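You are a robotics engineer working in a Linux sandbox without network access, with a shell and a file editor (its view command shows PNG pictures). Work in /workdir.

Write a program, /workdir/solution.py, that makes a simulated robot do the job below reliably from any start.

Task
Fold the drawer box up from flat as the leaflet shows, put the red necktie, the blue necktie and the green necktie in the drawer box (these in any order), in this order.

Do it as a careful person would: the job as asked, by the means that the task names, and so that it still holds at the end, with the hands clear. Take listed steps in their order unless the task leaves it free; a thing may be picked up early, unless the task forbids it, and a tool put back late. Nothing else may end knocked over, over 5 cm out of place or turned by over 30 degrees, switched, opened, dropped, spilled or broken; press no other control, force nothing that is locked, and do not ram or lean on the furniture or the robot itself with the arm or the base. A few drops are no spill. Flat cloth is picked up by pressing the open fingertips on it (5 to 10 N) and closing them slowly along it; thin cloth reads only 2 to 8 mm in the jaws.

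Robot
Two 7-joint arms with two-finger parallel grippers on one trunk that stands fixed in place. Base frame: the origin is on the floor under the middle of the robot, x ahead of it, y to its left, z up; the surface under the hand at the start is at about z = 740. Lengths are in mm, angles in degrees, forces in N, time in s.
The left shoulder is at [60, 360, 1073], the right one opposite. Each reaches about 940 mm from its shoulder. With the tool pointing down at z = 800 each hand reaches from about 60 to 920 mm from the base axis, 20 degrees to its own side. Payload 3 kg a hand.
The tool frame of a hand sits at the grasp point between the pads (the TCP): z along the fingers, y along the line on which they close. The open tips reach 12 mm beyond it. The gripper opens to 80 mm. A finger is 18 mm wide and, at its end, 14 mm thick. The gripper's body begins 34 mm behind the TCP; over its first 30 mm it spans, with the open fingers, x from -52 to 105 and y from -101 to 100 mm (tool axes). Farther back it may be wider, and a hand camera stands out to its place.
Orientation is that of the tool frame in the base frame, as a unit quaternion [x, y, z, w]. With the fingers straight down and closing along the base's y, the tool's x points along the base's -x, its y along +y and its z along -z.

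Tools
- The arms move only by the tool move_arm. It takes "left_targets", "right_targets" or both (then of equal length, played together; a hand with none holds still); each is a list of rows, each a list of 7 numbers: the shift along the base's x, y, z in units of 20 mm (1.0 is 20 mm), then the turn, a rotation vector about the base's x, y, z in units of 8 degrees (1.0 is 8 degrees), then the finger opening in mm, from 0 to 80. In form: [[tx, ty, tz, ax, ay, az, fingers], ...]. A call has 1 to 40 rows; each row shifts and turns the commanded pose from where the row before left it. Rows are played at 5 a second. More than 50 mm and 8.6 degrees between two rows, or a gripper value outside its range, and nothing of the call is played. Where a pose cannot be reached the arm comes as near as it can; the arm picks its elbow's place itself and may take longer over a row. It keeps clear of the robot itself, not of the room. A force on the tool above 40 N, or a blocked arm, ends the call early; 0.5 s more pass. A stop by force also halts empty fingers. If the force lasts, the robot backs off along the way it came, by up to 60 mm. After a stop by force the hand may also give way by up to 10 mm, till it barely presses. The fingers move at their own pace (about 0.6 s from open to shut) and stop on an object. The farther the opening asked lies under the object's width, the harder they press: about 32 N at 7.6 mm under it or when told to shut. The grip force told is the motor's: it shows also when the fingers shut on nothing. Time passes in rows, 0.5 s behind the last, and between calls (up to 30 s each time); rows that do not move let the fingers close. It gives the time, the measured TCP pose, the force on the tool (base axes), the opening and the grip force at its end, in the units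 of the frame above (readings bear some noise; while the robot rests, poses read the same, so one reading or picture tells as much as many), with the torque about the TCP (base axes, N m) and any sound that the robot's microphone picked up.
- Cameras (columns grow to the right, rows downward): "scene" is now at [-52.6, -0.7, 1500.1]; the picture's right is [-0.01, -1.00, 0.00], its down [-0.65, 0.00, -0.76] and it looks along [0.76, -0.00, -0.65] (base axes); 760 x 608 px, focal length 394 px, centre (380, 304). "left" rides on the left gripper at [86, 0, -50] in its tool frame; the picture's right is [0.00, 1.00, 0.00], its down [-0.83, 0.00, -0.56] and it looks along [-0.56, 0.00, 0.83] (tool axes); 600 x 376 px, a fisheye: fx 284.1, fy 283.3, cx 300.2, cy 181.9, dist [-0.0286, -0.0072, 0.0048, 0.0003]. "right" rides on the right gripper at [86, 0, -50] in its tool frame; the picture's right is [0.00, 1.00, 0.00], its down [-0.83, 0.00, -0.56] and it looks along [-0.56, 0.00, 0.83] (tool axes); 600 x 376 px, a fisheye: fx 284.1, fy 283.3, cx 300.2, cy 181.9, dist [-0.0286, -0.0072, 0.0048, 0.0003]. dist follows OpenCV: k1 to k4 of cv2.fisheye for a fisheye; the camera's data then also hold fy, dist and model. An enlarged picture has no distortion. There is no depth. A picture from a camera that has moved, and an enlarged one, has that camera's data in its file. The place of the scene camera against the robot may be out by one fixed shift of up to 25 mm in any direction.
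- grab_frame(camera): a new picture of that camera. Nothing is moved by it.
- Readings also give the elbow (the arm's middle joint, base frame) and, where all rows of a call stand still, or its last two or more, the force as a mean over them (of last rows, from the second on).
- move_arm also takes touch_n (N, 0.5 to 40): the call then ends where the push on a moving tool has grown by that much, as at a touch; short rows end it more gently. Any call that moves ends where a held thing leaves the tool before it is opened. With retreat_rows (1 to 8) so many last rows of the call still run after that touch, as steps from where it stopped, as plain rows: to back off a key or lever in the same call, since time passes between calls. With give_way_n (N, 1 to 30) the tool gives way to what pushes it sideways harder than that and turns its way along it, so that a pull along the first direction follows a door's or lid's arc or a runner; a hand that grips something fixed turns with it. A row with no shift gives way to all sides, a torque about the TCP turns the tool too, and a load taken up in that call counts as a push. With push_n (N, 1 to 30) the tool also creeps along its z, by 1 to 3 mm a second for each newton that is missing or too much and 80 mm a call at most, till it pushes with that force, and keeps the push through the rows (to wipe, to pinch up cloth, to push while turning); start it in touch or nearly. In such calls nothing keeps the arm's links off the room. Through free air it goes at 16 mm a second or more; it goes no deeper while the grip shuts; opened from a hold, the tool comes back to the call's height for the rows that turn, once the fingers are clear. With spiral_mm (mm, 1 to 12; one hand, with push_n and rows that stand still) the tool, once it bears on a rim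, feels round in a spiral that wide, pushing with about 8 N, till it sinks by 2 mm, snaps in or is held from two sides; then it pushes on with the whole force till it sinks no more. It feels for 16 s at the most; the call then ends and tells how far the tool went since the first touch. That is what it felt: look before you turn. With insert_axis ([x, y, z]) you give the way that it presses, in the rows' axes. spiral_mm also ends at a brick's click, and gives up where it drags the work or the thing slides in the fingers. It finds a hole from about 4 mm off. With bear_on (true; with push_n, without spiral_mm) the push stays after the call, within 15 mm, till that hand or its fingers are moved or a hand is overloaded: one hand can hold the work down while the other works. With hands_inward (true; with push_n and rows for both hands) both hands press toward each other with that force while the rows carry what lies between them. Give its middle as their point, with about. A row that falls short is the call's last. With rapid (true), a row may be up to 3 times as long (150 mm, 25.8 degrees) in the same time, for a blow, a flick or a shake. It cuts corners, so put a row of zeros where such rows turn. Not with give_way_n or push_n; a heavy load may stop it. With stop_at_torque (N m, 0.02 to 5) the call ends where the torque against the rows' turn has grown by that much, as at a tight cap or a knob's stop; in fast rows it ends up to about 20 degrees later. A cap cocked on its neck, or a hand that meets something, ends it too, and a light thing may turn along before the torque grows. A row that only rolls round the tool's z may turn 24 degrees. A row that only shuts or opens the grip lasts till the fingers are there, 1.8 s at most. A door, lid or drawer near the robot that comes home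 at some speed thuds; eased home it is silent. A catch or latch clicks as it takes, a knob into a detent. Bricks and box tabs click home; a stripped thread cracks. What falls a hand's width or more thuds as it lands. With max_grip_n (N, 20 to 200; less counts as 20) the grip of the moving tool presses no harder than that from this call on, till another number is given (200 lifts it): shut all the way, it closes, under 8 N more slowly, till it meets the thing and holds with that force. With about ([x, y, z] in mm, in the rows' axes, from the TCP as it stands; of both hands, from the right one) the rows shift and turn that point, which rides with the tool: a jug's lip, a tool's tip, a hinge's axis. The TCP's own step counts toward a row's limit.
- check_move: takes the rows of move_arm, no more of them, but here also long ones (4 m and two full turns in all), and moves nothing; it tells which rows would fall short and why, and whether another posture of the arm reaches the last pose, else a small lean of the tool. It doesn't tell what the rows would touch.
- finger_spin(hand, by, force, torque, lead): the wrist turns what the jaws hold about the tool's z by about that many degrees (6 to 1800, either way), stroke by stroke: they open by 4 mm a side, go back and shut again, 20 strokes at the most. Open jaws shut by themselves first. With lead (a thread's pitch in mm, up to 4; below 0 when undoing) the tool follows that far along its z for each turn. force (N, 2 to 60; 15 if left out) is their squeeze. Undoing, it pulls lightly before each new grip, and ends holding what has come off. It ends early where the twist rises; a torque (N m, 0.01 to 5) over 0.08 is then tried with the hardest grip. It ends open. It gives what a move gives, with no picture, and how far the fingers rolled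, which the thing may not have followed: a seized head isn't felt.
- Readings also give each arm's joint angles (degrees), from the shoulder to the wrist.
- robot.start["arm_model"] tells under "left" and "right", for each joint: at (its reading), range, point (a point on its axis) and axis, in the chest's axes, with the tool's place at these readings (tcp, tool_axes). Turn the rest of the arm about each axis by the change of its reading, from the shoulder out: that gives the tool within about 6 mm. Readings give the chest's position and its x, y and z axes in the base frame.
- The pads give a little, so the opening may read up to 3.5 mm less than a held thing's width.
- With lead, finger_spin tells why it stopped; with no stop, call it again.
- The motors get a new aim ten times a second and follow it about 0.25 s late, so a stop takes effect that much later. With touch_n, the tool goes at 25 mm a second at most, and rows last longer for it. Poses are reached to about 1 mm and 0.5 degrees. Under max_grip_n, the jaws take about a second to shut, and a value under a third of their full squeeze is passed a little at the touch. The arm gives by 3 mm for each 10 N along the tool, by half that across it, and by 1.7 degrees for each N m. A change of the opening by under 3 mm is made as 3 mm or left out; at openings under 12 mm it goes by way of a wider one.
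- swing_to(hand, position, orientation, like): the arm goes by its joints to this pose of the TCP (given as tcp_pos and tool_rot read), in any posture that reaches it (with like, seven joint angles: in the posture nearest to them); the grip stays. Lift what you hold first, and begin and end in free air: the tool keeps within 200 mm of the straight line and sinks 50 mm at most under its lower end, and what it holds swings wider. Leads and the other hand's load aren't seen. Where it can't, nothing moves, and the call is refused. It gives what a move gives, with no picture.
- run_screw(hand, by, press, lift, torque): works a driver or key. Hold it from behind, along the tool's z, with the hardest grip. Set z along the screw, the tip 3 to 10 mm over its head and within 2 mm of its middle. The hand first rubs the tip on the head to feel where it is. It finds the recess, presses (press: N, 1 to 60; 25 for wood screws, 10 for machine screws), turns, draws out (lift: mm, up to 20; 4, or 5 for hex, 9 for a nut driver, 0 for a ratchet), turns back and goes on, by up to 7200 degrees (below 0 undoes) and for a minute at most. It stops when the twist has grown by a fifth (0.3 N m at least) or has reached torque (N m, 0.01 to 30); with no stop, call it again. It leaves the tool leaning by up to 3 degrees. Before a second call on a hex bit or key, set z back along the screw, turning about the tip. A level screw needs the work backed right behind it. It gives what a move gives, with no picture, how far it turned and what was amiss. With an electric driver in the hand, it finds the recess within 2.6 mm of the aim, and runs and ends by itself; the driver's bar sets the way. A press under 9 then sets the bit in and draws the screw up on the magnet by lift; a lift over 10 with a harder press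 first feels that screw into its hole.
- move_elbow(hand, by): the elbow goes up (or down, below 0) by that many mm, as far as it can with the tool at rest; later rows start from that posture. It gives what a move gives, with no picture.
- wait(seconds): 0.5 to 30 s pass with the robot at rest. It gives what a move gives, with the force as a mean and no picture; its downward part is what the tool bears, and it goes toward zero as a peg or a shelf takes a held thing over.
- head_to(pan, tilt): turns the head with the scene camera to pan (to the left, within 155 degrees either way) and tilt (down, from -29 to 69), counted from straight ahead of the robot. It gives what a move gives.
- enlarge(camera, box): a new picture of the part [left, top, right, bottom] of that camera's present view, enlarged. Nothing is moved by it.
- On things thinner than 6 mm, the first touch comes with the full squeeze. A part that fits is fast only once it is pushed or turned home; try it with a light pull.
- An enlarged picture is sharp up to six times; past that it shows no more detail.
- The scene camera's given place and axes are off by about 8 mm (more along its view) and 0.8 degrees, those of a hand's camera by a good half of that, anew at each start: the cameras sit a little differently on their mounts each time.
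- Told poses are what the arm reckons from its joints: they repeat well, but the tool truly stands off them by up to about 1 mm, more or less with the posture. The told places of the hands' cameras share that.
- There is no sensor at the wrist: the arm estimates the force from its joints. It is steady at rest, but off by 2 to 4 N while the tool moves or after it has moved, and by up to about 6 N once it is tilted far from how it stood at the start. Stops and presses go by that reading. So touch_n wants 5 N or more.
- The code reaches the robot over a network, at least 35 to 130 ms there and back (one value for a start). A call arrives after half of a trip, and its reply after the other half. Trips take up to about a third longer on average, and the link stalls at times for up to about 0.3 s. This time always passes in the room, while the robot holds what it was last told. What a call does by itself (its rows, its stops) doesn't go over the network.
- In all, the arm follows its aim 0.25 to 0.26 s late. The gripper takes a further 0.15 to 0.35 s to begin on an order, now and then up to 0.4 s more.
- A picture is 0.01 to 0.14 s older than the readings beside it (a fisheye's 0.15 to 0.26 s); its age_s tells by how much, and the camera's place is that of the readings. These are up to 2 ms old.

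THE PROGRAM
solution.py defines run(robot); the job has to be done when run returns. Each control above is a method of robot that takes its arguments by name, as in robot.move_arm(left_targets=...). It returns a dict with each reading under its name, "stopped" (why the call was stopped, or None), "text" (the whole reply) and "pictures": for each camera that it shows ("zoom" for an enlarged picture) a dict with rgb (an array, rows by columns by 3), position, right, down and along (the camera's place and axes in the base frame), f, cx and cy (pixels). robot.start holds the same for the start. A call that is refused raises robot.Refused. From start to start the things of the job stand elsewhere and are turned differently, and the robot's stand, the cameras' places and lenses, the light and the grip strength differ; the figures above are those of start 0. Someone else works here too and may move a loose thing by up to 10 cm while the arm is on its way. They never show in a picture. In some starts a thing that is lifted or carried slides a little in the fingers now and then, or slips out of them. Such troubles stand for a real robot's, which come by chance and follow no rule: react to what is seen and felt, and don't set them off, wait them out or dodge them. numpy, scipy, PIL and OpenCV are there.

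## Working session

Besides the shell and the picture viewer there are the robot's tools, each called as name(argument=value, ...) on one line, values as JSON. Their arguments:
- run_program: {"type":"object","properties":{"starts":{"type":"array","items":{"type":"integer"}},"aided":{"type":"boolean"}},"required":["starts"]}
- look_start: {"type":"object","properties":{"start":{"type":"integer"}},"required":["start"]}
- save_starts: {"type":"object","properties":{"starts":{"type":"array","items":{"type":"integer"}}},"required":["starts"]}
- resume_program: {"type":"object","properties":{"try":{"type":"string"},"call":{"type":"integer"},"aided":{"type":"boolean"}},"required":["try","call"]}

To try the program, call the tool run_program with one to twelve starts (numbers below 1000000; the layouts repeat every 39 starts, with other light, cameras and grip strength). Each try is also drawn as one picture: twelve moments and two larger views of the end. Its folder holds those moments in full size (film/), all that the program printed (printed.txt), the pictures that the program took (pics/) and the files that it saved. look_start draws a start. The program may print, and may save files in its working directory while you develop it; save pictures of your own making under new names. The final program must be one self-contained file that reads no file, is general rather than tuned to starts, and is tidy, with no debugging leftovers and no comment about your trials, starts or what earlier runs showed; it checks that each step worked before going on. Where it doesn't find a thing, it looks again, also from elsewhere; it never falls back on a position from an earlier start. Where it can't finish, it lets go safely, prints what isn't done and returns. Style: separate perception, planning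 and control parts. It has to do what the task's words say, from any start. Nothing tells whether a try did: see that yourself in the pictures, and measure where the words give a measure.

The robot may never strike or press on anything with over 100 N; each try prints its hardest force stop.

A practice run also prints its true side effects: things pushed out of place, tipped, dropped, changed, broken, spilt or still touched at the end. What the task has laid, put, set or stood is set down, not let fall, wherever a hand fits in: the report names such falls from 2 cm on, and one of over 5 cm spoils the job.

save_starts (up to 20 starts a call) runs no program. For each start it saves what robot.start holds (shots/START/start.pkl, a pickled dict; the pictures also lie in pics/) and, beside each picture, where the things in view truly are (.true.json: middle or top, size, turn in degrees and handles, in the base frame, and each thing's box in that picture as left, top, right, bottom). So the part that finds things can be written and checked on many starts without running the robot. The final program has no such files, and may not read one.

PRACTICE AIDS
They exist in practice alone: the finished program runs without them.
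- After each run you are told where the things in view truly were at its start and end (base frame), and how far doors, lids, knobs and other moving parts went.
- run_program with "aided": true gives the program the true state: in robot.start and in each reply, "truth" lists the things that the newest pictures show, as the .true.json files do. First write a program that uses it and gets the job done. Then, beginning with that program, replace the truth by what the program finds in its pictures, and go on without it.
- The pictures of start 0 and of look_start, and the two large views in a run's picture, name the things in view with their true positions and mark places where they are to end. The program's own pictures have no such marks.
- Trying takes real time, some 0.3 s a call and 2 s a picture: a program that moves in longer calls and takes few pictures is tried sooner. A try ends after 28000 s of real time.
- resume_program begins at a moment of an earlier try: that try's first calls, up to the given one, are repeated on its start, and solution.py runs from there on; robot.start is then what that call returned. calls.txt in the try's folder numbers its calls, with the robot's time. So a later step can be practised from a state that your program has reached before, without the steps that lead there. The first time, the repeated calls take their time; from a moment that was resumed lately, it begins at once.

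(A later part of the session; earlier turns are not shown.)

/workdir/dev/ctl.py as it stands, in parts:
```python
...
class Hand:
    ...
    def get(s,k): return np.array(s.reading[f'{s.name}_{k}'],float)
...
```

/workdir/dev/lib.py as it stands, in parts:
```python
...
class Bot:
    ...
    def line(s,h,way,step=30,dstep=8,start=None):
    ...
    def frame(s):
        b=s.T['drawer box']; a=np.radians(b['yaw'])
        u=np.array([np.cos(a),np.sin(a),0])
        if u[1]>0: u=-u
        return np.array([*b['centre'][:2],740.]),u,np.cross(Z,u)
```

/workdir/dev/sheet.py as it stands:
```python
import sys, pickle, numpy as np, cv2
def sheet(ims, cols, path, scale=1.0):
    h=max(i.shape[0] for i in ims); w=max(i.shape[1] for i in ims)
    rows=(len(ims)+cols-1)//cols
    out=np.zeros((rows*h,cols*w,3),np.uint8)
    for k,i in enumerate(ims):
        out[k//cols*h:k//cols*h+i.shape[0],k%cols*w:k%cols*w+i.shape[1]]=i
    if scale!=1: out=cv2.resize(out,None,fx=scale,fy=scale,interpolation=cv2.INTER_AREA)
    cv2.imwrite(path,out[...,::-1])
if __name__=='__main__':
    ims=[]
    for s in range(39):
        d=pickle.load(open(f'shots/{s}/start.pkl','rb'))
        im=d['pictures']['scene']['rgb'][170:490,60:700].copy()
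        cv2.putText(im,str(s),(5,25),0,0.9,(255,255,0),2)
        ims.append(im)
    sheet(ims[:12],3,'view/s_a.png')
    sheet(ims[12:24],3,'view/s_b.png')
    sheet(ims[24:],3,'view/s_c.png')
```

View /workdir/view/a.png

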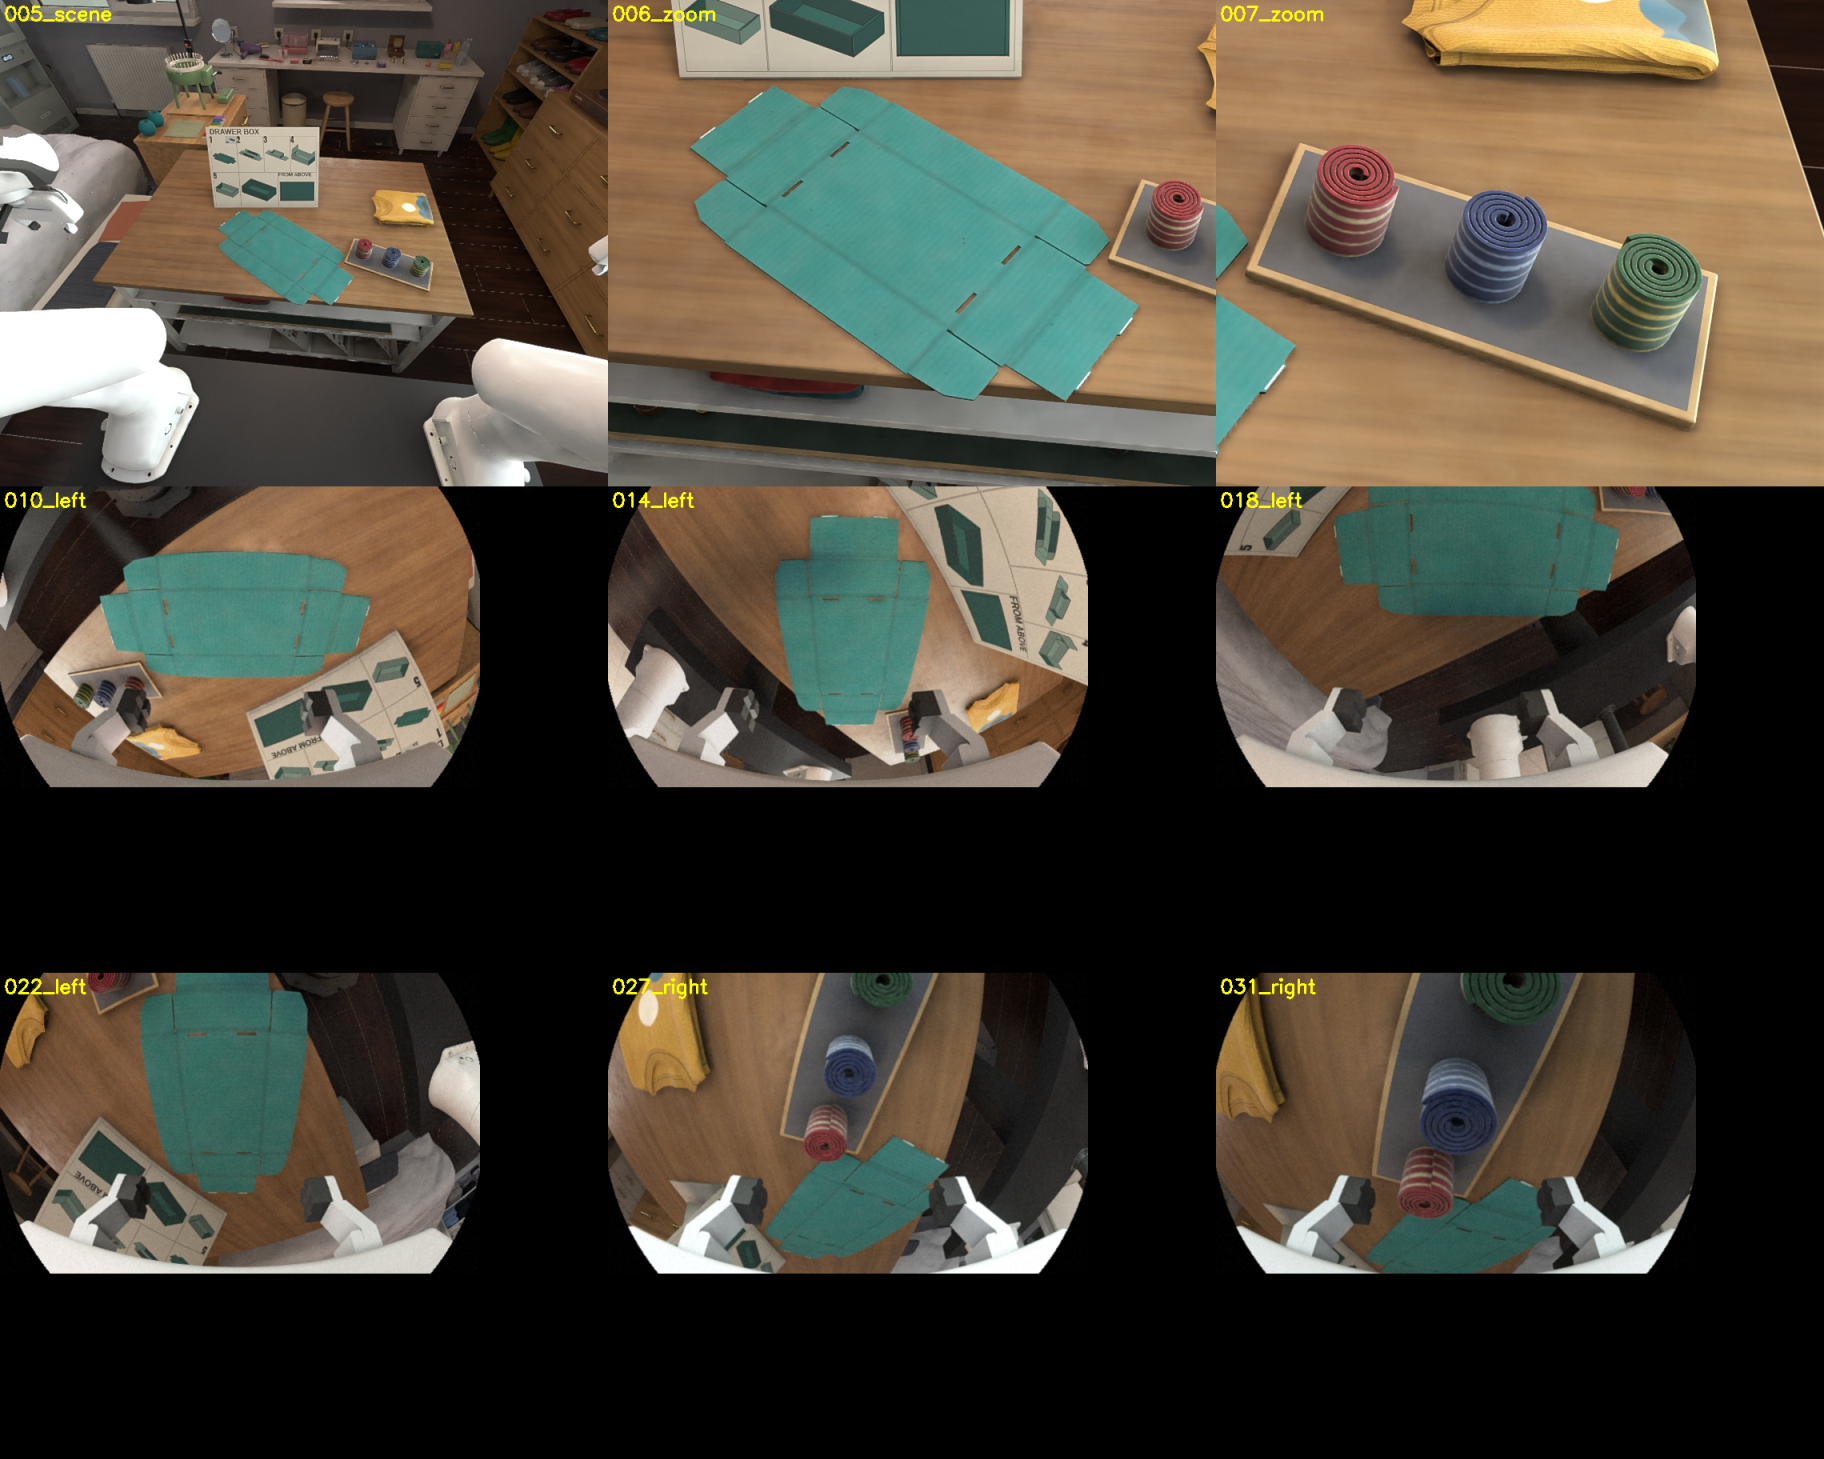

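```bash
mkdir -p /workdir/src && cd /workdir && cat > src/a_head.py <<'EOF'
"""Fold the drawer box up from flat and stand the three rolled neckties in it.

Units are mm, degrees and newtons. In a box frame, u runs along the box to the right,
v across it away from the robot, and z up from the table.
"""
import cv2
import numpy as np
from scipy.ndimage import map_coordinates
from scipy.spatial.transform import Rotation

X, Y, Z = np.eye(3)
TABLE = 740.0

# The cut of the blank, measured to the middle of the card.
CARD = 3.0
WALL_V = 71.5       # creases of the long walls
WALL_H = 63.3
EAR_U = 125.0       # creases of the ears
END_U = 128.2       # creases of the outer end walls
OUTER_H, ROLL_W, INNER_H = 63.1, 6.8, 61.0
FLAP_END = END_U + OUTER_H + ROLL_W + INNER_H

TIE_RADIUS, TIE_HEIGHT, BOARD_HEIGHT = 25.5, 54.0, 9.0


class Failed(Exception):
    """A step did not have its effect."""


def sin(angle):
    return np.sin(np.radians(angle))


def cos(angle):
    return np.cos(np.radians(angle))


def heading(vector):
    return np.degrees(np.arctan2(vector[1], vector[0]))


def wrapped(angle, period=360):
    return (angle + period / 2) % period - period / 2


class Frame:
    """A place and a turn on the table."""

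    def __init__(self, x, y, yaw):
        self.x, self.y, self.yaw = float(x), float(y), float(yaw)
        self.centre = np.array([x, y, TABLE])
        self.u = np.array([sin(yaw), -cos(yaw), 0])
        self.v = np.array([cos(yaw), sin(yaw), 0])

    def at(self, u, v, z=0):
        return self.centre + self.u * u + self.v * v + Z * z

    def to_base(self, points):
        return self.centre + np.asarray(points) @ [self.u, self.v, Z]

    def to_local(self, points):
        return (np.asarray(points) - self.centre) @ np.transpose([self.u, self.v, Z])

    def toward(self, other, share):
        x, y, _ = self.centre + (other.centre - self.centre) * share
        return Frame(x, y, self.yaw + (other.yaw - self.yaw) * share)

    def distance(self, other):
        return np.linalg.norm(self.centre - other.centre)

EOF
cat > dev/shape.py <<'EOF'
import pickle,sys
exec(open('/workdir/src/a_head.py').read())
D=pickle.load(open('runs/046_start23/data.pkl','rb'))
print(D['T'].keys()); print(D['T']['drawer box']); print(D['T']['drawer box leaflet'])
for k in D:
    if k!='T':
        p=list(D[k]['pictures'].values())[0]; print(k,{a:(b.shape if a=='rgb' else b) for a,b in p.items()})
for n,t in D['T'].items():
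    if 'drawer box ' in n and 'size' in t: print(n,t['size'],t['centre'],t.get('hinge'),t.get('axis'))
EOF
python dev/shape.py | cut -c1-420
```

```text
dict_keys(['drawer box', 'necktie', 'drawer box inside', 'drawer box front wall', 'drawer box left outer wall', 'drawer box left front ear', 'drawer box left wall top', 'drawer box back wall', 'necktie board', 'drawer box left inner wall', 'drawer box left back ear', 'drawer box leaflet', 'drawer box right outer wall', 'drawer box right front ear', 'drawer box right wall top', 'drawer box right inner wall', 'drawer b
{'name': 'drawer box', 'centre': [543.0, 139.0, 741.0], 'size': [256.0, 143.0, 3.0], 'yaw': -122.0, 'tilt': 0, 'foot_top_z': [740.0, 743.0]}
{'name': 'drawer box leaflet', 'centre': [856.0, 241.0, 873.0], 'size': [420.0, 193.0, 265.0], 'yaw': -84.0, 'tilt': 0, 'foot_top_z': [740.0, 1005.0]}
scene {'position': array([ -64.7,    8.6, 1482.8]), 'right': array([ 0.0864, -0.9963,  0.    ]), 'down': array([-0.7641, -0.0663, -0.6417]), 'along': array([ 0.6393,  0.0554, -0.7669]), 'f': 337.2, 'cx': 380.0, 'cy': 304.0, 'age_s': 0.046, 'rgb': (608, 760, 3)}
blank {'position': array([ -64.7,    8.6, 1482.8]), 'right': array([ 0.0864, -0.9963,  0.    ]), 'down': array([-0.7641, -0.0663, -0.6417]), 'along': array([ 0.6393,  0.0554, -0.7669]), 'f': 1114.2, 'cx': 459.3, 'cy': 244.5, 'age_s': 0.029, 'rgb': (608, 760, 3)}
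ties {'position': array([ -64.7,    8.6, 1482.8]), 'right': array([ 0.0864, -0.9963,  0.    ]), 'down': array([-0.7641, -0.0663, -0.6417]), 'along': array([ 0.6393,  0.0555, -0.7669]), 'f': 1782.7, 'cx': -228.0, 'cy': 211.5, 'age_s': 0.036, 'rgb': (608, 760, 3)}
left0 {'position': array([ 359.4,  253. , 1081. ]), 'right': array([ 0.5283,  0.849 , -0.001 ]), 'down': array([ 0.7035, -0.4371,  0.5603]), 'along': array([ 0.4754, -0.2968, -0.8283]), 'f': 284.1, 'cx': 300.2, 'cy': 181.9, 'fy': 283.3, 'dist': array([-0.0286, -0.0072,  0.0048,  0.0003]), 'model': 'fisheye', 'age_s': 0.182, 'rgb': (376, 600, 3)}
left1 {'position': array([ 677.1,  392.7, 1080.7]), 'right': array([ 0.8474, -0.5309,  0.0045]), 'down': array([-0.4418, -0.7004,  0.5606]), 'along': array([-0.2944, -0.477 , -0.8281]), 'f': 284.1, 'cx': 300.2, 'cy': 181.9, 'fy': 283.3, 'dist': array([-0.0286, -0.0072,  0.0048,  0.0003]), 'model': 'fisheye', 'age_s': 0.192, 'rgb': (376, 600, 3)}
left2 {'position': array([ 639. ,  150.9, 1101.4]), 'right': array([-0.5298, -0.8482, -0.0038]), 'down': array([-0.7027,  0.4364,  0.562 ]), 'along': array([-0.475 ,  0.3004, -0.8272]), 'f': 284.1, 'cx': 300.2, 'cy': 181.9, 'fy': 283.3, 'dist': array([-0.0286, -0.0072,  0.0048,  0.0003]), 'model': 'fisheye', 'age_s': 0.19, 'rgb': (376, 600, 3)}
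left3 {'position': array([ 423.4,  -17.7, 1079.7]), 'right': array([-0.8468,  0.532 , -0.0038]), 'down': array([0.438 , 0.7013, 0.5625]), 'along': array([ 0.3019,  0.4747, -0.8268]), 'f': 284.1, 'cx': 300.2, 'cy': 181.9, 'fy': 283.3, 'dist': array([-0.0286, -0.0072,  0.0048,  0.0003]), 'model': 'fisheye', 'age_s': 0.201, 'rgb': (376, 600, 3)}
right0 {'position': array([ 524.9, -321.8,  994.8]), 'right': array([-1.    ,  0.0057, -0.0016]), 'down': array([0.0037, 0.8279, 0.5609]), 'along': array([ 0.0045,  0.5609, -0.8279]), 'f': 284.1, 'cx': 300.2, 'cy': 181.9, 'fy': 283.3, 'dist': array([-0.0286, -0.0072,  0.0048,  0.0003]), 'model': 'fisheye', 'age_s': 0.25, 'rgb': (376, 600, 3)}
right1 {'position': array([ 525.5, -322.1,  915.3]), 'right': array([-1.    , -0.003 , -0.0013]), 'down': array([-0.0033,  0.8281,  0.5605]), 'along': array([-5.000e-04,  5.605e-01, -8.281e-01]), 'f': 284.1, 'cx': 300.2, 'cy': 181.9, 'fy': 283.3, 'dist': array([-0.0286, -0.0072,  0.0048,  0.0003]), 'model': 'fisheye', 'age_s': 0.261, 'rgb': (376, 600, 3)}Traceback (most recent call last):
  File "/workdir/dev/shape.py", line 9, in <module>
    if 'drawer box ' in n and 'size' in t: print(n,t['size'],t['centre'],t.get('hinge'),t.get('axis'))
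                                                             ~^^^^^^^^^^
KeyError: 'centre'
```

```bash
cd /workdir && cat > src/b_view.py <<'EOF'

# ---------------------------------------------------------------- perception

class View:
    """A picture with its camera. `error` is the camera's shift and turn (degrees) on its mount."""

    def __init__(self, picture, mount=np.eye(3), error=np.zeros(6)):
        self.rgb = np.asarray(picture['rgb'])
        self.told_position = np.array(picture['position'], float)
        self.told_axes = np.array([picture[k] for k in ('right', 'down', 'along')], float)
        self.focal = np.array([picture['f'], picture.get('fy', picture['f'])], float)
        self.middle = np.array([picture['cx'], picture['cy']], float) - 0.5
        self.dist = picture['dist'] if picture.get('model') == 'fisheye' else None
        self.mount = mount
        self.correct(error)
        red, green, blue = np.moveaxis(cv2.GaussianBlur(self.rgb.astype('f4'), (0, 0), 0.7), -1, 0)
        self.teal = np.clip(((np.minimum(green, blue) - red) / (red + green + blue + 30) + 0.02) / 0.14, 0, 1)

    def correct(self, error):
        self.position = self.told_position + self.mount @ error[:3]
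        self.axes = Rotation.from_rotvec(self.mount @ error[3:], degrees=True).apply(self.told_axes)

    def project(self, points):
        local = (np.asarray(points) - self.position) @ self.axes.T
        if self.dist is None:
            return self.middle + self.focal * local[..., :2] / np.maximum(local[..., 2:], 1)
        side = np.maximum(np.linalg.norm(local[..., :2], axis=-1, keepdims=True), 1e-9)
        angle = np.minimum(np.arctan2(side, local[..., 2:]), 1.6)
        radius = angle * (1 + sum(k * angle ** (2 * i + 2) for i, k in enumerate(self.dist)))
        return self.middle + self.focal * local[..., :2] * radius / side

    def covers(self, pixels):
        rows, columns = self.teal.shape
        inside = (pixels >= 1).all(-1) & (pixels[..., 0] < columns - 2) & (pixels[..., 1] < rows - 2)
        if self.dist is not None:
            inside &= np.linalg.norm(pixels - self.middle, axis=-1) < 0.47 * columns
        return inside

    def sample(self, image, points):
        """The image's values at a grid of points in space."""
        pixels = self.project(points).astype('f4')
        return cv2.remap(image, pixels[..., 0], pixels[..., 1], cv2.INTER_LINEAR)

    def millimetres_per_pixel(self, points):
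        return np.linalg.norm(points - self.position, axis=-1) / self.focal[0]

EOF
cat > dev/shape.py <<'EOF'
import pickle,sys
exec(open('/workdir/src/a_head.py').read()+open('/workdir/src/b_view.py').read())
D=pickle.load(open('runs/046_start23/data.pkl','rb'))
for n,t in D['T'].items():
    if 'drawer box ' in n and 'left' in n: print({k:v for k,v in t.items() if k!='name'},n)
v=View(D['blank']['pictures']['zoom'])
b=Frame(543,139,-32)
r=0.4
U,V=np.meshgrid(np.arange(-300,300,r),np.arange(170,-170,-r))
P=b.to_base(np.stack([U,V,U*0+3],-1))
im=v.sample(v.rgb,P)
for u in range(-300,300,20): cv2.line(im,(int((u+300)/r),0),(int((u+300)/r),12),(255,255,0)); cv2.putText(im,str(u),(int((u+300)/r)-10,25),0,.35,(255,255,0))
for w in range(-160,170,20): cv2.line(im,(0,int((170-w)/r)),(12,int((170-w)/r)),(255,255,0)); cv2.putText(im,str(w),(14,int((170-w)/r)+4),0,.35,(255,255,0))
cv2.imwrite('view/a.png',im[...,::-1])
EOF
python dev/shape.py | cut -c1-420
```

```text
{'centre': [629.0, 274.0, 741.0], 'moves': 'turns', 'axis': [0.84, -0.54, 0.0], 'pivot': [612.0, 247.0, 741.0], 'now': 0.0, 'shut_open': [90.0, 0.0]} drawer box left outer wall
{'centre': [541.0, 326.0, 741.0], 'handles': [[559.0, 347.0, 741.0]], 'moves': 'turns', 'axis': [0.84, -0.54, 0.0], 'pivot': [522.0, 300.0, 741.0], 'now': 0.0, 'shut_open': [90.0, 0.0]} drawer box left front ear
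{'centre': [647.0, 303.0, 741.0], 'moves': 'turns', 'axis': [0.84, -0.54, 0.0], 'pivot': [645.0, 300.0, 741.0], 'now': 0.0, 'shut_open': [90.0, 0.0]} drawer box left wall top
{'centre': [666.0, 332.0, 741.0], 'handles': [[678.0, 352.0, 741.0]], 'moves': 'turns', 'axis': [0.84, -0.54, 0.0], 'pivot': [649.0, 306.0, 741.0], 'now': 0.0, 'shut_open': [90.0, 0.0]} drawer box left inner wall
{'centre': [713.0, 217.0, 741.0], 'handles': [[724.0, 242.0, 741.0]], 'moves': 'turns', 'axis': [0.84, -0.54, 0.0], 'pivot': [698.0, 189.0, 741.0], 'now': 0.0, 'shut_open': [90.0, 0.0]} drawer box left back ear
```

View /workdir/view/a.png

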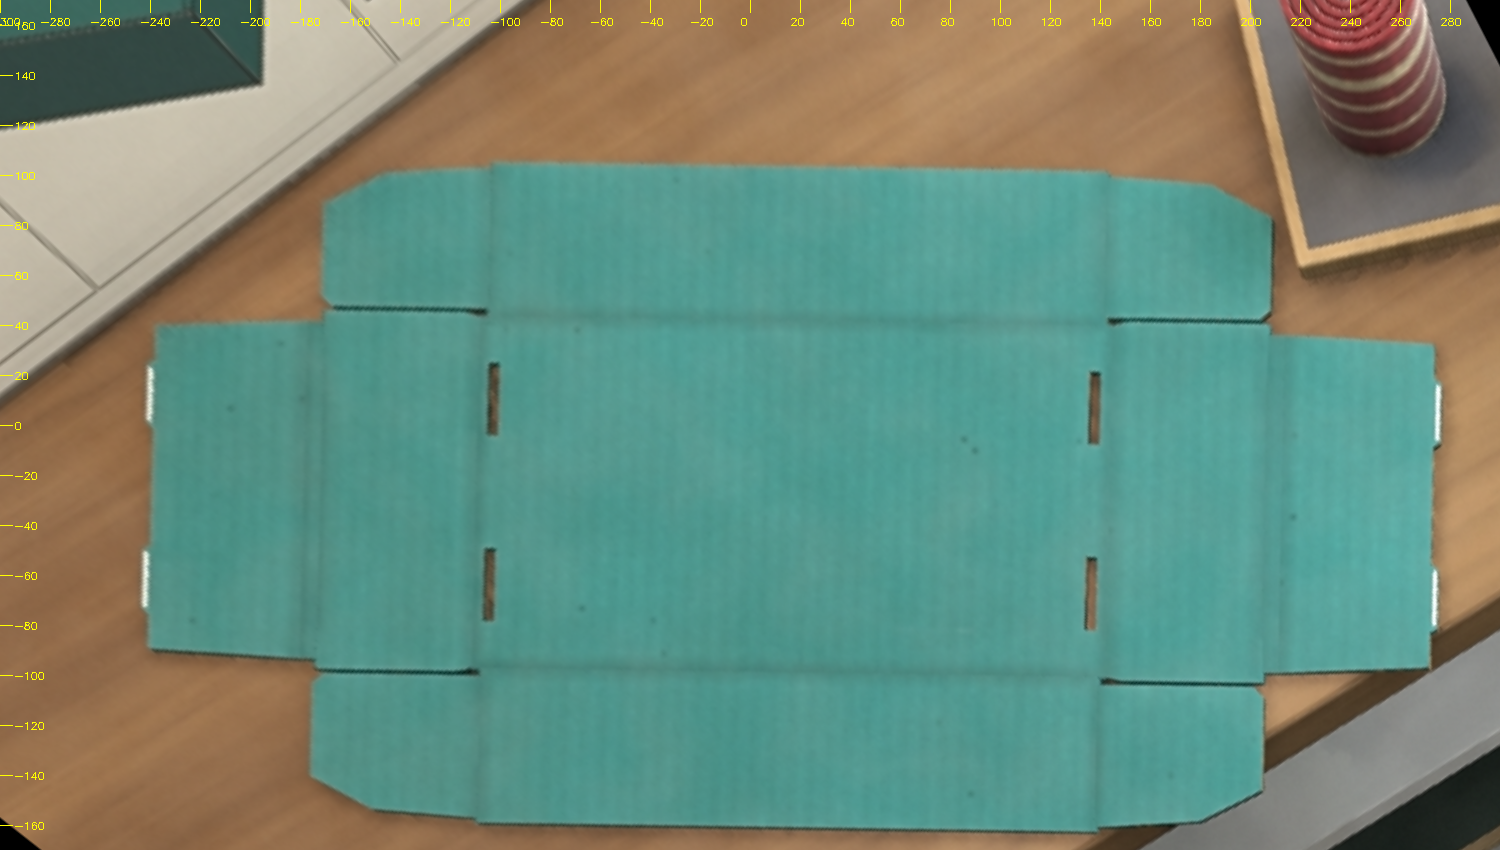

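```bash
cd /workdir && cat > src/b_view.py <<'EOF'

# ---------------------------------------------------------------- perception

class Mount:
    """How a camera sits off its told place: a shift (mm) and a turn (degrees)."""

    def __init__(self, shift, turn):
        self.spread = np.repeat([shift, turn], 3)
        self.error = np.zeros(6)


class View:
    """A picture with its camera; `carrier` holds the axes of the part that carries the mount."""

    def __init__(self, picture, mount, carrier=np.eye(3)):
        self.rgb = np.asarray(picture['rgb'])
        self.mount, self.carrier = mount, carrier
        self.told_position = np.array(picture['position'], float)
        self.told_axes = np.array([picture[key] for key in ('right', 'down', 'along')], float)
        self.focal = np.array([picture['f'], picture.get('fy', picture['f'])], float)
        self.middle = np.array([picture['cx'], picture['cy']], float) - 0.5
        self.dist = picture['dist'] if picture.get('model') == 'fisheye' else None
        red, green, blue = np.moveaxis(cv2.GaussianBlur(self.rgb.astype('f4'), (0, 0), 0.7), -1, 0)
        chroma = (np.minimum(green, blue) - red) / (red + green + blue + 30)
        self.teal = np.clip((chroma + 0.01) / 0.14, 0, 1)

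    @property
    def position(self):
        return self.told_position + self.carrier @ self.mount.error[:3]

    def project(self, points):
        turn = Rotation.from_rotvec(self.carrier @ self.mount.error[3:], degrees=True)
        local = (np.asarray(points) - self.position) @ turn.apply(self.told_axes).T
        if self.dist is None:
            return self.middle + self.focal * local[..., :2] / np.maximum(local[..., 2:], 1)
        side = np.maximum(np.linalg.norm(local[..., :2], axis=-1, keepdims=True), 1e-9)
        angle = np.minimum(np.arctan2(side, local[..., 2:]), 1.6)
        radius = angle * (1 + sum(k * angle ** (2 * i + 2) for i, k in enumerate(self.dist)))
        return self.middle + self.focal * local[..., :2] * radius / side

    def covers(self, pixels):
        rows, columns = self.teal.shape
        inside = (pixels >= 1).all(-1) & (pixels[..., 0] < columns - 2) & (pixels[..., 1] < rows - 2)
        if self.dist is not None:
            inside &= np.linalg.norm(pixels - self.middle, axis=-1) < 0.47 * columns
        return inside

    def sample(self, image, points):
        """The image's values at a grid of points in space."""
        pixels = self.project(points).astype('f4')
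        return cv2.remap(image, pixels[..., 0], pixels[..., 1], cv2.INTER_LINEAR)

    def pixel_size(self, points):
        return np.linalg.norm(points - self.position, axis=-1) / self.focal[0]


def level_grid(x_range, y_range, step, z=TABLE):
    x, y = np.meshgrid(np.arange(*x_range, step), np.arange(*y_range, step), indexing='ij')
    return np.stack([x, y, np.full(x.shape, z)], -1).astype(float)


def largest_patch(mask):
    count, labels, stats, _ = cv2.connectedComponentsWithStats(mask.astype('u1'))
    return labels == (1 + np.argmax(stats[1:, cv2.CC_STAT_AREA]) if count > 1 else -1)


SIDES = (-1, 1)
HINGES = ([('wall', side) for side in SIDES] + [('ear', end, side) for end in SIDES for side in SIDES]
          + [(name, end) for name in ('outer', 'roll', 'inner') for end in SIDES])
EAR_OUTLINE = np.array([(0, 3), (0, 61.5), (45, 59.5), (67, 47.5), (67, 5.5), (64, 3)])


class Box:
    """The blank: where it lies and how far each crease is folded.

    End -1 is the left end and side -1 the near side.
    """

    def __init__(self, frame, folds=None):
        self.frame = frame
        self.folds = {**dict.fromkeys(HINGES, 0.0), **(folds or {})}

    def at(self, frame):
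        """The same box at another frame; after a half turn its ends and sides swap names."""
        swap = -1 if abs(wrapped(frame.yaw)) > 90 else 1
        folds = {(key[0], *(swap * sign for sign in key[1:])): angle for key, angle in self.folds.items()}
        return Box(Frame(frame.x, frame.y, wrapped(frame.yaw, 180)), folds)

    def folded(self, folds):
        return Box(self.frame, {**self.folds, **folds})

    def panels(self):
        """Each panel's corners and normal in the base frame, and which of its edges are cut."""
        u, v, fold = self.frame.u, self.frame.v, self.folds
        middle = self.frame.at(0, 0, CARD / 2)

        def strip(root, across, along, length, near, far):
            return root + np.array([(-near, 0), (-far, length), (far, length), (near, 0)]) @ [across, along]

        panels = [(strip(middle - u * END_U, v, u, 2 * END_U, WALL_V, WALL_V), Z, ())]
        for side in SIDES:
            angle = fold['wall', side]
            root = middle + v * side * WALL_V
            rise, normal = side * v * cos(angle) + Z * sin(angle), Z * cos(angle) - side * v * sin(angle)
            panels.append((strip(root, u, rise, WALL_H, EAR_U, EAR_U), normal, (1,)))
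            for end in SIDES:
                angle = fold['ear', end, side]
                along = end * u * cos(angle) + normal * sin(angle)
                panels.append((root + u * end * EAR_U + EAR_OUTLINE @ [along, rise],
                               np.cross(along, rise), (1, 2, 3)))
        for end in SIDES:
            root, angle = middle + u * end * END_U, 0
            for name, length, near, far in (('outer', OUTER_H, 72.5, 72.5), ('roll', ROLL_W, 68.5, 68.5),
                                            ('inner', INNER_H, 68.5, 66)):
                angle += fold[name, end]
                along = end * u * cos(angle) + Z * sin(angle)
                panels.append((strip(root, v, along, length, near, far), np.cross(along, v), (0, 2)))
                root = root + along * length
        return panels

    def corners(self):
        return np.vstack([corners for corners, _, _ in self.panels()])

    def faces(self, eye):
        """The corners of those faces of the card that are turned to the eye."""
        return [corners + normal * np.sign((eye - corners[0]) @ normal) * CARD / 2
                for corners, normal, _ in self.panels()]


def along_outline(corners, shares):
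    """Points at the given shares of each edge of a polygon: edges x shares x 3."""
    return corners[:, None] + (np.roll(corners, -1, 0) - corners)[:, None] * np.array(shares)[:, None]


def paint(image, view, corners, value):
    pixels = view.project(along_outline(corners, np.arange(8) / 8).reshape(-1, 3))
    cv2.fillPoly(image, [np.round(np.clip(pixels, -3e3, 3e3) * 16).astype('i4')], value, shift=4)


def draw_box(box, view, cut_edges=False):
    """Where the view should be teal. The card's cut edges are brown."""
    image = np.zeros(view.teal.shape, 'u1')
    parts = list(zip(box.faces(view.position), box.panels()))
    for face, (corners, _, cuts) in sorted(parts, key=lambda part: part[0][:, 2].mean()):
        paint(image, view, face, 1)
        for edge in cuts if cut_edges else ():
            pair = [edge, (edge + 1) % len(face)]
            if (corners[pair].mean(0) - corners.mean(0)) @ (view.position - corners[edge]) > 0:
                paint(image, view, np.vstack([face[pair], (2 * corners - face)[pair[::-1]]]), 0)
    return image


class Outline:
    """Points on the box's silhouette, each with the teal edge that a view shows within `reach` of it."""

    def __init__(self, box, view, reach):
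        self.view = view
        faces = box.faces(view.position)
        first = np.cumsum([0] + [len(face) for face in faces])
        marks = [(first[k] + i, first[k] + (i + 1) % len(face), share, k)
                 for k, face in enumerate(faces) for i in range(len(face))
                 for count in [int(np.linalg.norm(face[i] - face[(i + 1) % len(face)]) / 6)]
                 for share in (np.arange(count) + 0.5) / max(count, 1)]
        self.marks = np.array(marks)
        points = self.points(box)
        pixels, size = view.project(points), view.pixel_size(points)
        tangent = view.project(points + (np.vstack(faces)[self.marks[:, 1].astype(int)] - points) * 0.01) - pixels
        normal = tangent[:, ::-1] * [1, -1] / (np.linalg.norm(tangent, axis=1, keepdims=True) + 1e-12)
        middles = view.project([face.mean(0) for face in faces])[self.marks[:, 3].astype(int)]
        normal *= np.sign(((pixels - middles) * normal).sum(1, keepdims=True))

        def profile(image, offsets, order):
            places = pixels[:, None] + normal[:, None] * (offsets / size[:, None])[..., None]
            return map_coordinates(image, [places[..., 1], places[..., 0]], order=order, mode='nearest')

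        drawn = draw_box(box, view)
        outer = view.covers(pixels) & ~profile(drawn, np.array([3.0, 5.0]) * np.maximum(size, 1)[:, None], 0).any(1)
        step, span = 0.5, 8
        offsets = np.arange(-reach - span * step, reach + span * step, step)
        teal = profile(view.teal, offsets, 1)
        total = np.cumsum(teal, axis=1)
        drop = (2 * total[:, span:-span] - total[:, :-2 * span] - total[:, 2 * span:]) / span
        before, after = teal[:, span:-span], teal[:, span + 1:1 - span]
        score = np.where((before >= 0.5) & (after < 0.5), drop - 0.3 * abs(offsets[span:-span]) / reach, 0)
        best = np.arange(len(score)), score.argmax(1)
        offset = offsets[span + best[1]] + step * (before[best] - 0.5) / np.maximum(before[best] - after[best], 1e-6)
        found = outer & (score[best] > 0.25)
        self.expected = outer.sum()
        self.marks, self.normal = self.marks[found], (normal * size[:, None])[found]
        self.seen = (pixels + normal * (offset / size)[:, None])[found]

    def points(self, box):
        corners = np.vstack(box.faces(self.view.position))
        start, stop = corners[self.marks[:, 0].astype(int)], corners[self.marks[:, 1].astype(int)]
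        return start + (stop - start) * self.marks[:, 2:3]

    def misfit(self, box):
        return ((self.view.project(self.points(box)) - self.seen) * self.normal).sum(1)


def fit_box(box, views, hinges=(), mounts=(), reaches=(20, 12, 7, 4, 3, 3)):
    """Fit the box's place, the named hinges and the camera mounts to the silhouettes in the views.

    Returns the box and the share of its outline that the pictures bear out.
    """
    count = 3 + len(hinges)
    values = np.hstack([box.frame.x, box.frame.y, box.frame.yaw, [box.folds[key] for key in hinges],
                        *[mount.error for mount in mounts]])
    expected = np.hstack([values[:count], np.zeros(6 * len(mounts))])
    spread = np.hstack([100, 100, 30, np.full(len(hinges), 3), *[mount.spread / 4 for mount in mounts]])

    def unpack(values):
        for k, mount in enumerate(mounts):
            mount.error = values[count + 6 * k:count + 6 * k + 6]
        return Box(Frame(*values[:3]), {**box.folds, **dict(zip(hinges, values[3:count]))})

    def misfit(values):
        trial = unpack(values)
        return np.hstack([outline.misfit(trial) for outline in outlines])

    for reach in reaches:
        outlines = [Outline(unpack(values), view, reach) for view in views]
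        gaps = misfit(values)
        slopes = np.stack([(misfit(values + step) - gaps) / 0.01 for step in np.eye(len(values)) * 0.01], 1)
        change = np.zeros(len(values))
        for width in (reach, reach / 2, reach / 4, reach / 4):
            weighted = slopes.T / (1 + ((gaps + slopes @ change) / width) ** 2)
            change = np.linalg.solve(weighted @ slopes + np.diag(spread ** -2.0),
                                     (expected - values) / spread ** 2 - weighted @ gaps)
        values = values + change
    support = (abs(misfit(values)) < 2).sum() / max(1, sum(outline.expected for outline in outlines))
    return unpack(values), support


def search_box(box, view):
    """Lay the box's silhouette over the largest teal patch on the table."""
    grid = level_grid((200, 1100), (-500, 950), 4)

    def middle_and_turn(mask):
        points = grid[largest_patch(cv2.morphologyEx(mask.astype('u1'), cv2.MORPH_CLOSE, np.ones((3, 3))))]
        if len(points) < 1000:
            raise Failed('the drawer box is not in sight')
        return points.mean(0), heading(np.linalg.eigh(np.cov(points[:, :2].T))[1][:, 1])

    middle, turn = middle_and_turn(view.sample(view.teal, grid) > 0.5)
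    for _ in range(4):
        drawn_middle, drawn_turn = middle_and_turn(view.sample(draw_box(box, view), grid))
        x, y, _ = box.frame.centre + middle - drawn_middle
        box = Box(Frame(x, y, box.frame.yaw + wrapped(turn - drawn_turn, 180)), box.folds)
    return box


def best_folds(box, view, choices):
    """The box with that one of the sets of folds whose drawing is most like the view."""
    def difference(folds):
        return (draw_box(box.folded(folds), view, cut_edges=True) * (0.7 - view.teal)).sum()
    return box.folded(min(choices, key=difference))

EOF
cat > dev/cal.py <<'EOF'
import pickle,sys,glob,time
exec(open('/workdir/src/a_head.py').read()+open('/workdir/src/b_view.py').read())
np.set_printoptions(precision=2,suppress=True,linewidth=200)
def load(D,k,m):
    r=D[k]; name,p=list(r['pictures'].items())[0]
    return View(p,m,Rotation.from_quat(r[name+'_tool_rot']).as_matrix() if name in('left','right') else np.eye(3))
def calibrate(D,use=(0,1,2,3)):
    S,Lm=Mount(20,0.8),Mount(5,0.5)
    sc=load(D,'scene',S); z=load(D,'blank',S); hv=[load(D,f'left{k}',Lm) for k in use if f'left{k}' in D]
    b=search_box(Box(Frame(600,200,0)),sc); b0,s0=fit_box(b,[z])
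    b,s1=fit_box(search_box(b0,hv[0]),hv,mounts=[Lm])
    S.error[:3]=b.frame.centre-b0.frame.centre
    b,s2=fit_box(b,hv+[z],mounts=[Lm,S])
    return b,S,Lm,sc,z,hv,(s0,s1,s2)
if __name__=='__main__':
  for f in sorted(glob.glob('runs/046*/data.pkl')):
    D=pickle.load(open(f,'rb')); t=D['T']['drawer box']
    for use in ((0,1,2,3),(0,2),(1,3),(0,1,3)):
        t0=time.time(); b,S,Lm,sc,z,hv,s=calibrate(D,use)
        print(f[5:16],use,np.array([b.frame.x,b.frame.y,b.frame.yaw])-[*t['centre'][:2],t['yaw']%180-90],'S',S.error,'L',Lm.error,np.array(s),round(time.time()-t0,1))
    b,S,Lm,sc,z,hv,s=calibrate(D)
    for v in [z]+hv[:2]:
        o=Outline(b,v,3); g=o.misfit(b)
        print(' '.join(f"{int(k)}:{g[o.marks[:,0]==k].mean():.1f}" for k in np.unique(o.marks[:,0])))
EOF
python dev/cal.py
```

```text
Traceback (most recent call last):
  File "/workdir/dev/cal.py", line 19, in <module>
    t0=time.time(); b,S,Lm,sc,z,hv,s=calibrate(D,use)
                                     ~~~~~~~~~^^^^^^^
  File "/workdir/dev/cal.py", line 9, in calibrate
    sc=load(D,'scene',S); z=load(D,'blank',S); hv=[load(D,f'left{k}',Lm) for k in use if f'left{k}' in D]
                                                   ~~~~^^^^^^^^^^^^^^^^^
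  File "/workdir/dev/cal.py", line 6, in load
    return View(p,m,Rotation.from_quat(r[name+'_tool_rot']).as_matrix() if name in('left','right') else np.eye(3))
                                       ~^^^^^^^^^^^^^^^^^^
KeyError: 'left_tool_rot'
```

```bash
cd /workdir && python - <<'EOF'
s=open('src/b_view.py').read()
s=s.replace('''    """A picture with its camera; `carrier` holds the axes of the part that carries the mount."""

    def __init__(self, picture, mount, carrier=np.eye(3)):''','''    """A picture with its camera."""

    def __init__(self, picture, mount):''')
s=s.replace("self.mount, self.carrier = mount, carrier","self.mount = mount")
s=s.replace("self.told_position + self.carrier @ self.mount.error[:3]","self.told_position + self.mount.error[:3] @ self.told_axes")
s=s.replace("""        turn = Rotation.from_rotvec(self.carrier @ self.mount.error[3:], degrees=True)
        local = (np.asarray(points) - self.position) @ turn.apply(self.told_axes).T
""","""        turn = Rotation.from_rotvec(self.mount.error[3:], degrees=True).as_matrix()
        local = (np.asarray(points) - self.position) @ self.told_axes.T @ turn
""")
s=s.replace("a shift (mm) and a turn (degrees).","a shift and a turn in its own axes.")
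open('src/b_view.py','w').write(s)
s=open('dev/cal.py').read()
s=s.replace("return View(p,m,Rotation.from_quat(r[name+'_tool_rot']).as_matrix() if name in('left','right') else np.eye(3))","return View(p,m)")
s=s.replace("S.error[:3]=b.frame.centre-b0.frame.centre","S.error[:3]=z.told_axes@(b.frame.centre-b0.frame.centre)")
open('dev/cal.py','w').write(s)
EOF
python dev/cal.py
```

```text
046_start12 (0, 1, 2, 3) [ 0.5  -0.73  0.02] S [ 7.73  0.81 -7.46  0.76  0.1  -0.1 ] L [  0.9   -1.46 -16.15   0.09   0.11  -0.23] [0.46 0.96 0.97] 0.8
046_start12 (0, 2) [ 0.84 -1.14 -0.16] S [ 6.81  0.92 -7.51  0.75  0.16  0.02] L [  0.53  -3.29 -15.12  -0.15   0.09  -0.04] [0.46 0.96 0.97] 0.5
046_start12 (1, 3) [ 0.14 -0.67 -0.19] S [ 6.1   1.45 -7.97  0.74  0.17  0.04] L [  1.22   0.42 -16.61   0.3    0.07  -0.04] [0.46 0.97 0.98] 0.4
046_start12 (0, 1, 3) [ 0.2  -0.55 -0.14] S [ 6.41  1.29 -7.85  0.75  0.15  0.  ] L [  1.06  -1.17 -16.65   0.15   0.09  -0.09] [0.46 0.96 0.97] 0.7
5:0.1 9:0.5 10:1.5 11:-0.0 15:0.5 16:1.5 17:0.0 21:0.0 25:0.4 26:1.2 27:0.0 31:0.4 32:1.2 33:0.1 37:-0.9 40:-0.4 42:0.1 44:-0.3 45:-0.4 46:-0.3 49:-1.2 52:-0.2 54:-0.0 56:-0.3 57:-0.5 58:-0.1
5:0.3 9:0.8 10:1.9 11:-0.2 15:1.2 16:2.1 17:-0.9 21:0.2 25:0.5 26:0.9 27:0.0 31:0.2 32:0.7 33:-0.6 37:-1.3 40:-0.7 42:-0.1 44:0.4 45:-1.0 46:0.1 49:-2.1 52:-0.7 54:-0.7 56:0.6 57:-1.4 58:-0.2
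5:0.2 9:0.7 10:2.0 11:-0.2 15:0.8 16:1.1 17:-0.7 21:0.6 22:-2.0 25:1.1 26:2.2 27:0.2 31:1.0 32:1.2 33:-0.6 37:-1.9 40:-0.3 42:0.2 44:0.0 45:-1.1 46:0.5 49:-2.2 52:-1.6 54:-1.4 56:0.4 57:-1.0 58:0.6
046_start23 (0, 1, 2, 3) [ 0.7  -0.41 -0.43] S [  0.61 -18.37   5.61   0.54   0.27  -0.64] L [  7.83   1.69 -13.46  -0.24   0.62  -0.06] [0.46 0.9  0.91] 0.8
046_start23 (0, 2) [ 0.73 -0.98 -0.77] S [ -1.6  -17.51   5.57   0.57   0.44  -0.39] L [  6.7   -0.32 -12.1   -0.51   0.64   0.21] [0.46 0.91 0.93] 0.5
046_start23 (1, 3) [ 0.31 -0.21 -0.56] S [ -0.64 -17.8    5.35   0.55   0.33  -0.55] L [  8.41   3.88 -14.21   0.02   0.55   0.07] [0.46 0.92 0.94] 0.5
046_start23 (0, 1, 3) [ 0.45 -0.15 -0.53] S [ -0.4  -17.91   5.46   0.55   0.31  -0.57] L [  7.61   2.25 -14.23  -0.14   0.65   0.09] [0.46 0.91 0.92] 0.7
5:-0.0 9:1.0 10:2.7 11:-0.1 15:0.1 16:1.0 17:0.0 21:-0.0 25:0.7 26:1.3 27:-0.1 31:0.4 32:1.7 33:-0.1 37:-0.5 40:-0.2 42:0.2 44:0.2 45:-0.3 46:0.2 49:-1.8 52:-0.4 54:-0.3 56:-0.3 57:-0.5 58:-0.1
5:0.5 9:1.0 10:1.7 11:-0.5 15:-0.2 16:-0.3 17:-0.7 21:0.2 25:0.9 26:1.2 27:-0.4 31:-0.1 32:0.5 33:-0.1 37:-1.2 42:0.3 44:0.9 45:-1.5 46:1.4 49:-2.1 52:-0.2 54:-0.7 56:1.3 57:-1.5 58:-0.3
5:0.4 9:0.1 10:1.2 11:-0.3 15:-2.5 16:-2.8 17:-0.1 20:-0.5 21:0.6 25:1.5 26:2.4 27:0.5 31:0.6 32:0.7 33:-0.5 37:-0.8 40:-0.9 42:0.8 44:-0.2 45:-0.7 46:1.7 49:-1.9 52:-0.5 54:-1.1 56:0.3 57:-1.3 58:0.7
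046_start29 (0, 1, 2, 3) [0.09 0.13 0.06] S [-11.84  -8.82  -2.67  -0.25  -0.35  -0.39] L [-3.51 -1.12  2.72 -0.27 -0.3   0.48] [0.94 0.9  0.91] 0.8
046_start29 (0, 2) [0.38 0.1  0.33] S [ -8.93 -10.1   -1.95  -0.26  -0.49  -0.59] L [-2.9  -1.86  3.44 -0.39 -0.21  0.26] [0.94 0.93 0.94] 0.5
046_start29 (1, 3) [0.42 0.37 0.22] S [-10.29  -9.76  -2.14  -0.26  -0.44  -0.51] L [-3.84 -0.47  1.83 -0.15 -0.26  0.26] [0.94 0.92 0.93] 0.5
046_start29 (0, 1, 3) [0.09 0.11 0.16] S [-10.81  -9.32  -2.52  -0.26  -0.4   -0.46] L [-4.37 -0.5   2.31 -0.18 -0.19  0.41] [0.94 0.93 0.93] 0.7
5:-0.1 9:1.0 10:3.0 11:0.4 15:0.5 16:1.0 17:-0.1 21:-0.1 25:0.5 26:0.9 27:-0.4 31:0.6 32:2.1 33:0.3 37:-0.8 40:-0.2 42:-0.3 44:-0.0 45:-0.3 46:-0.2 49:-2.2 52:-0.8 54:-0.3 56:-0.3 57:-0.3 58:0.0
5:0.3 9:0.8 10:2.0 11:-0.2 15:-0.5 16:-0.7 17:-1.6 20:-1.5 21:0.2 25:1.1 26:1.7 27:0.2 31:0.2 32:0.5 33:-1.1 37:-0.7 42:0.4 44:-0.2 45:-0.8 46:0.6 49:-2.4 52:-0.5 54:-1.0 56:0.2 57:-1.8 58:-0.4
5:0.6 9:1.0 10:2.3 11:0.4 15:-2.7 16:-2.2 17:-0.2 21:0.1 25:0.9 26:2.0 27:0.4 31:0.7 32:1.3 33:0.1 37:-2.0 40:-0.1 42:-0.5 44:-0.1 45:-0.3 46:0.0 49:-0.8 52:0.4 54:-0.9 56:-0.9 57:-0.4 58:0.2
```

```bash
cd /workdir && sed -i 's/(0, 61.5), (45, 59.5), (67, 47.5)/(0, 61), (44, 58.6), (67, 45.8)/; s/OUTER_H, 72.5, 72.5/OUTER_H, 73.5, 73.5/; s/ROLL_W, 68.5, 68.5/ROLL_W, 68.8, 68.8/; s/INNER_H, 68.5, 66)/INNER_H, 68.8, 66.3)/' src/b_view.py && grep -B1 -E ' (drag|push) ' runs/0[0-2]*/printed.txt | cut -c6-150 | grep -v '^$' | tail -48
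```

```text
026_start37/printed.txt-[6] l press [597.3 145.3 755.4] e[ 0.3 -0.7  0. ] F[-3.3  2.5 11.3] g79.9 | 597,146,741 y3 t0   
026_start37/printed.txt:[10] l drag [524.  187.1 755.3] e[ 4.  -2.9 -0.1] F[ 5.1 -1.7 12.4] g79.9 | 535,175,741 y-4 t0   
026_start37/printed.txt-[16] l press [534.3 175.6 755.3] e[ 0.3 -0.4  0. ] F[-3.1  0.8 10.4] g79.9 | 534,176,741 y-4 t0   
026_start37/printed.txt:[17] l drag [523.4 186.7 755.4] e[ 3.4 -3.3  0.1] F[ 2.9 -4.3 12.6] g79.5 | 527,182,741 y-6 t0   
026_start37/printed.txt-[23] l press [525.6 181.8 755.2] e[-0.4 -0.2 -0.1] F[-4.7  3.3 11.5] g79.9 | 526,182,741 y-6 t0   
026_start37/printed.txt:[24] l drag [522.  188.9 755.4] e[ 2.  -1.1  0.2] F[ 1.4 -4.1  7.8] g79.9 | 524,185,741 y-6 t0   
026_start37/printed.txt-[30] l press [523.2 184.2 755.2] e[ 0.2 -0.8 -0.1] F[-5.9  1.7 12.9] g79.9 | 524,185,741 y-6 t0   
026_start37/printed.txt:[31] l drag [521.9 187.7 755.4] e[ 1.9 -2.3  0.2] F[-1.4 -2.3  8.4] g79.9 | 523,186,741 y-7 t0   
026_start37/printed.txt-[37] l press [522.8 186.  755.4] e[-0.2  0.   0. ] F[-4.8  1.9 10.3] g79.9 | 523,186,741 y-7 t0   
026_start37/printed.txt:[39] l drag [481.6 187.4 755.4] e[38.1 -2.6  0. ] F[-1.  -0.2  1.4] g79.9 | 486,188,741 y-5 t0  stopped in row 10 (left h
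027_start37/printed.txt-[4] l press [637.  148.  755.4] e[0.  0.  3.1] F[-1.4  0.7  3.8] g79.9 | 597,146,741 y3 t0   
027_start37/printed.txt:[7] l drag [586.9 192.1 755.4] e[-0.1  0.1  3.1] F[ 0.5 -1.7  4. ] g79.9 | 565,169,741 y3 t0   
027_start37/printed.txt-[11] l down [718.2 178.5 752.7] e[-0.3  0.3  0.8] F[-3.1  0.1  1.4] g79.9 | 565,169,741 y3 t0   
027_start37/printed.txt:[13] l push [674.2 183.4 752.8] e[-1.   1.3  0.9] F[ 0.8 -0.4 -1.9] g79.9 | 531,172,742 y3 t0   
027_start37/printed.txt:[14] l push [630.8 187.3 752.6] e[-1.1  1.3  0.7] F[ 0.5 -0.9 -1.3] g79.9 | 488,177,742 y1 t0   
027_start37/printed.txt:[16] l push [586.3 191.2 752.6] e[-1.   1.2  0.7] F[-0.2  0.3 -1.7] g79.9 | 443,180,742 y0 t0   
```

```bash
cd /workdir && cat > dev/wood.py <<'EOF'
import pickle,sys,glob,json
sys.path.insert(0,'dev')
exec(open('/workdir/src/a_head.py').read()+open('/workdir/src/b_view.py').read())
from sheet import sheet
ims=[]
for s in range(39):
    d=pickle.load(open(f'shots/{s}/start.pkl','rb')); v=View(d['pictures']['scene'],Mount(1,1))
    g=level_grid((250,1100),(-600,1000),5)
    im=v.sample(v.rgb,g)[::-1,::-1].copy(); cv2.putText(im,str(s),(3,20),0,.7,(255,0,0),2); ims.append(im)
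sheet(ims,5,'view/a.png')
EOF
python dev/wood.py
```

```text
(no output)
```

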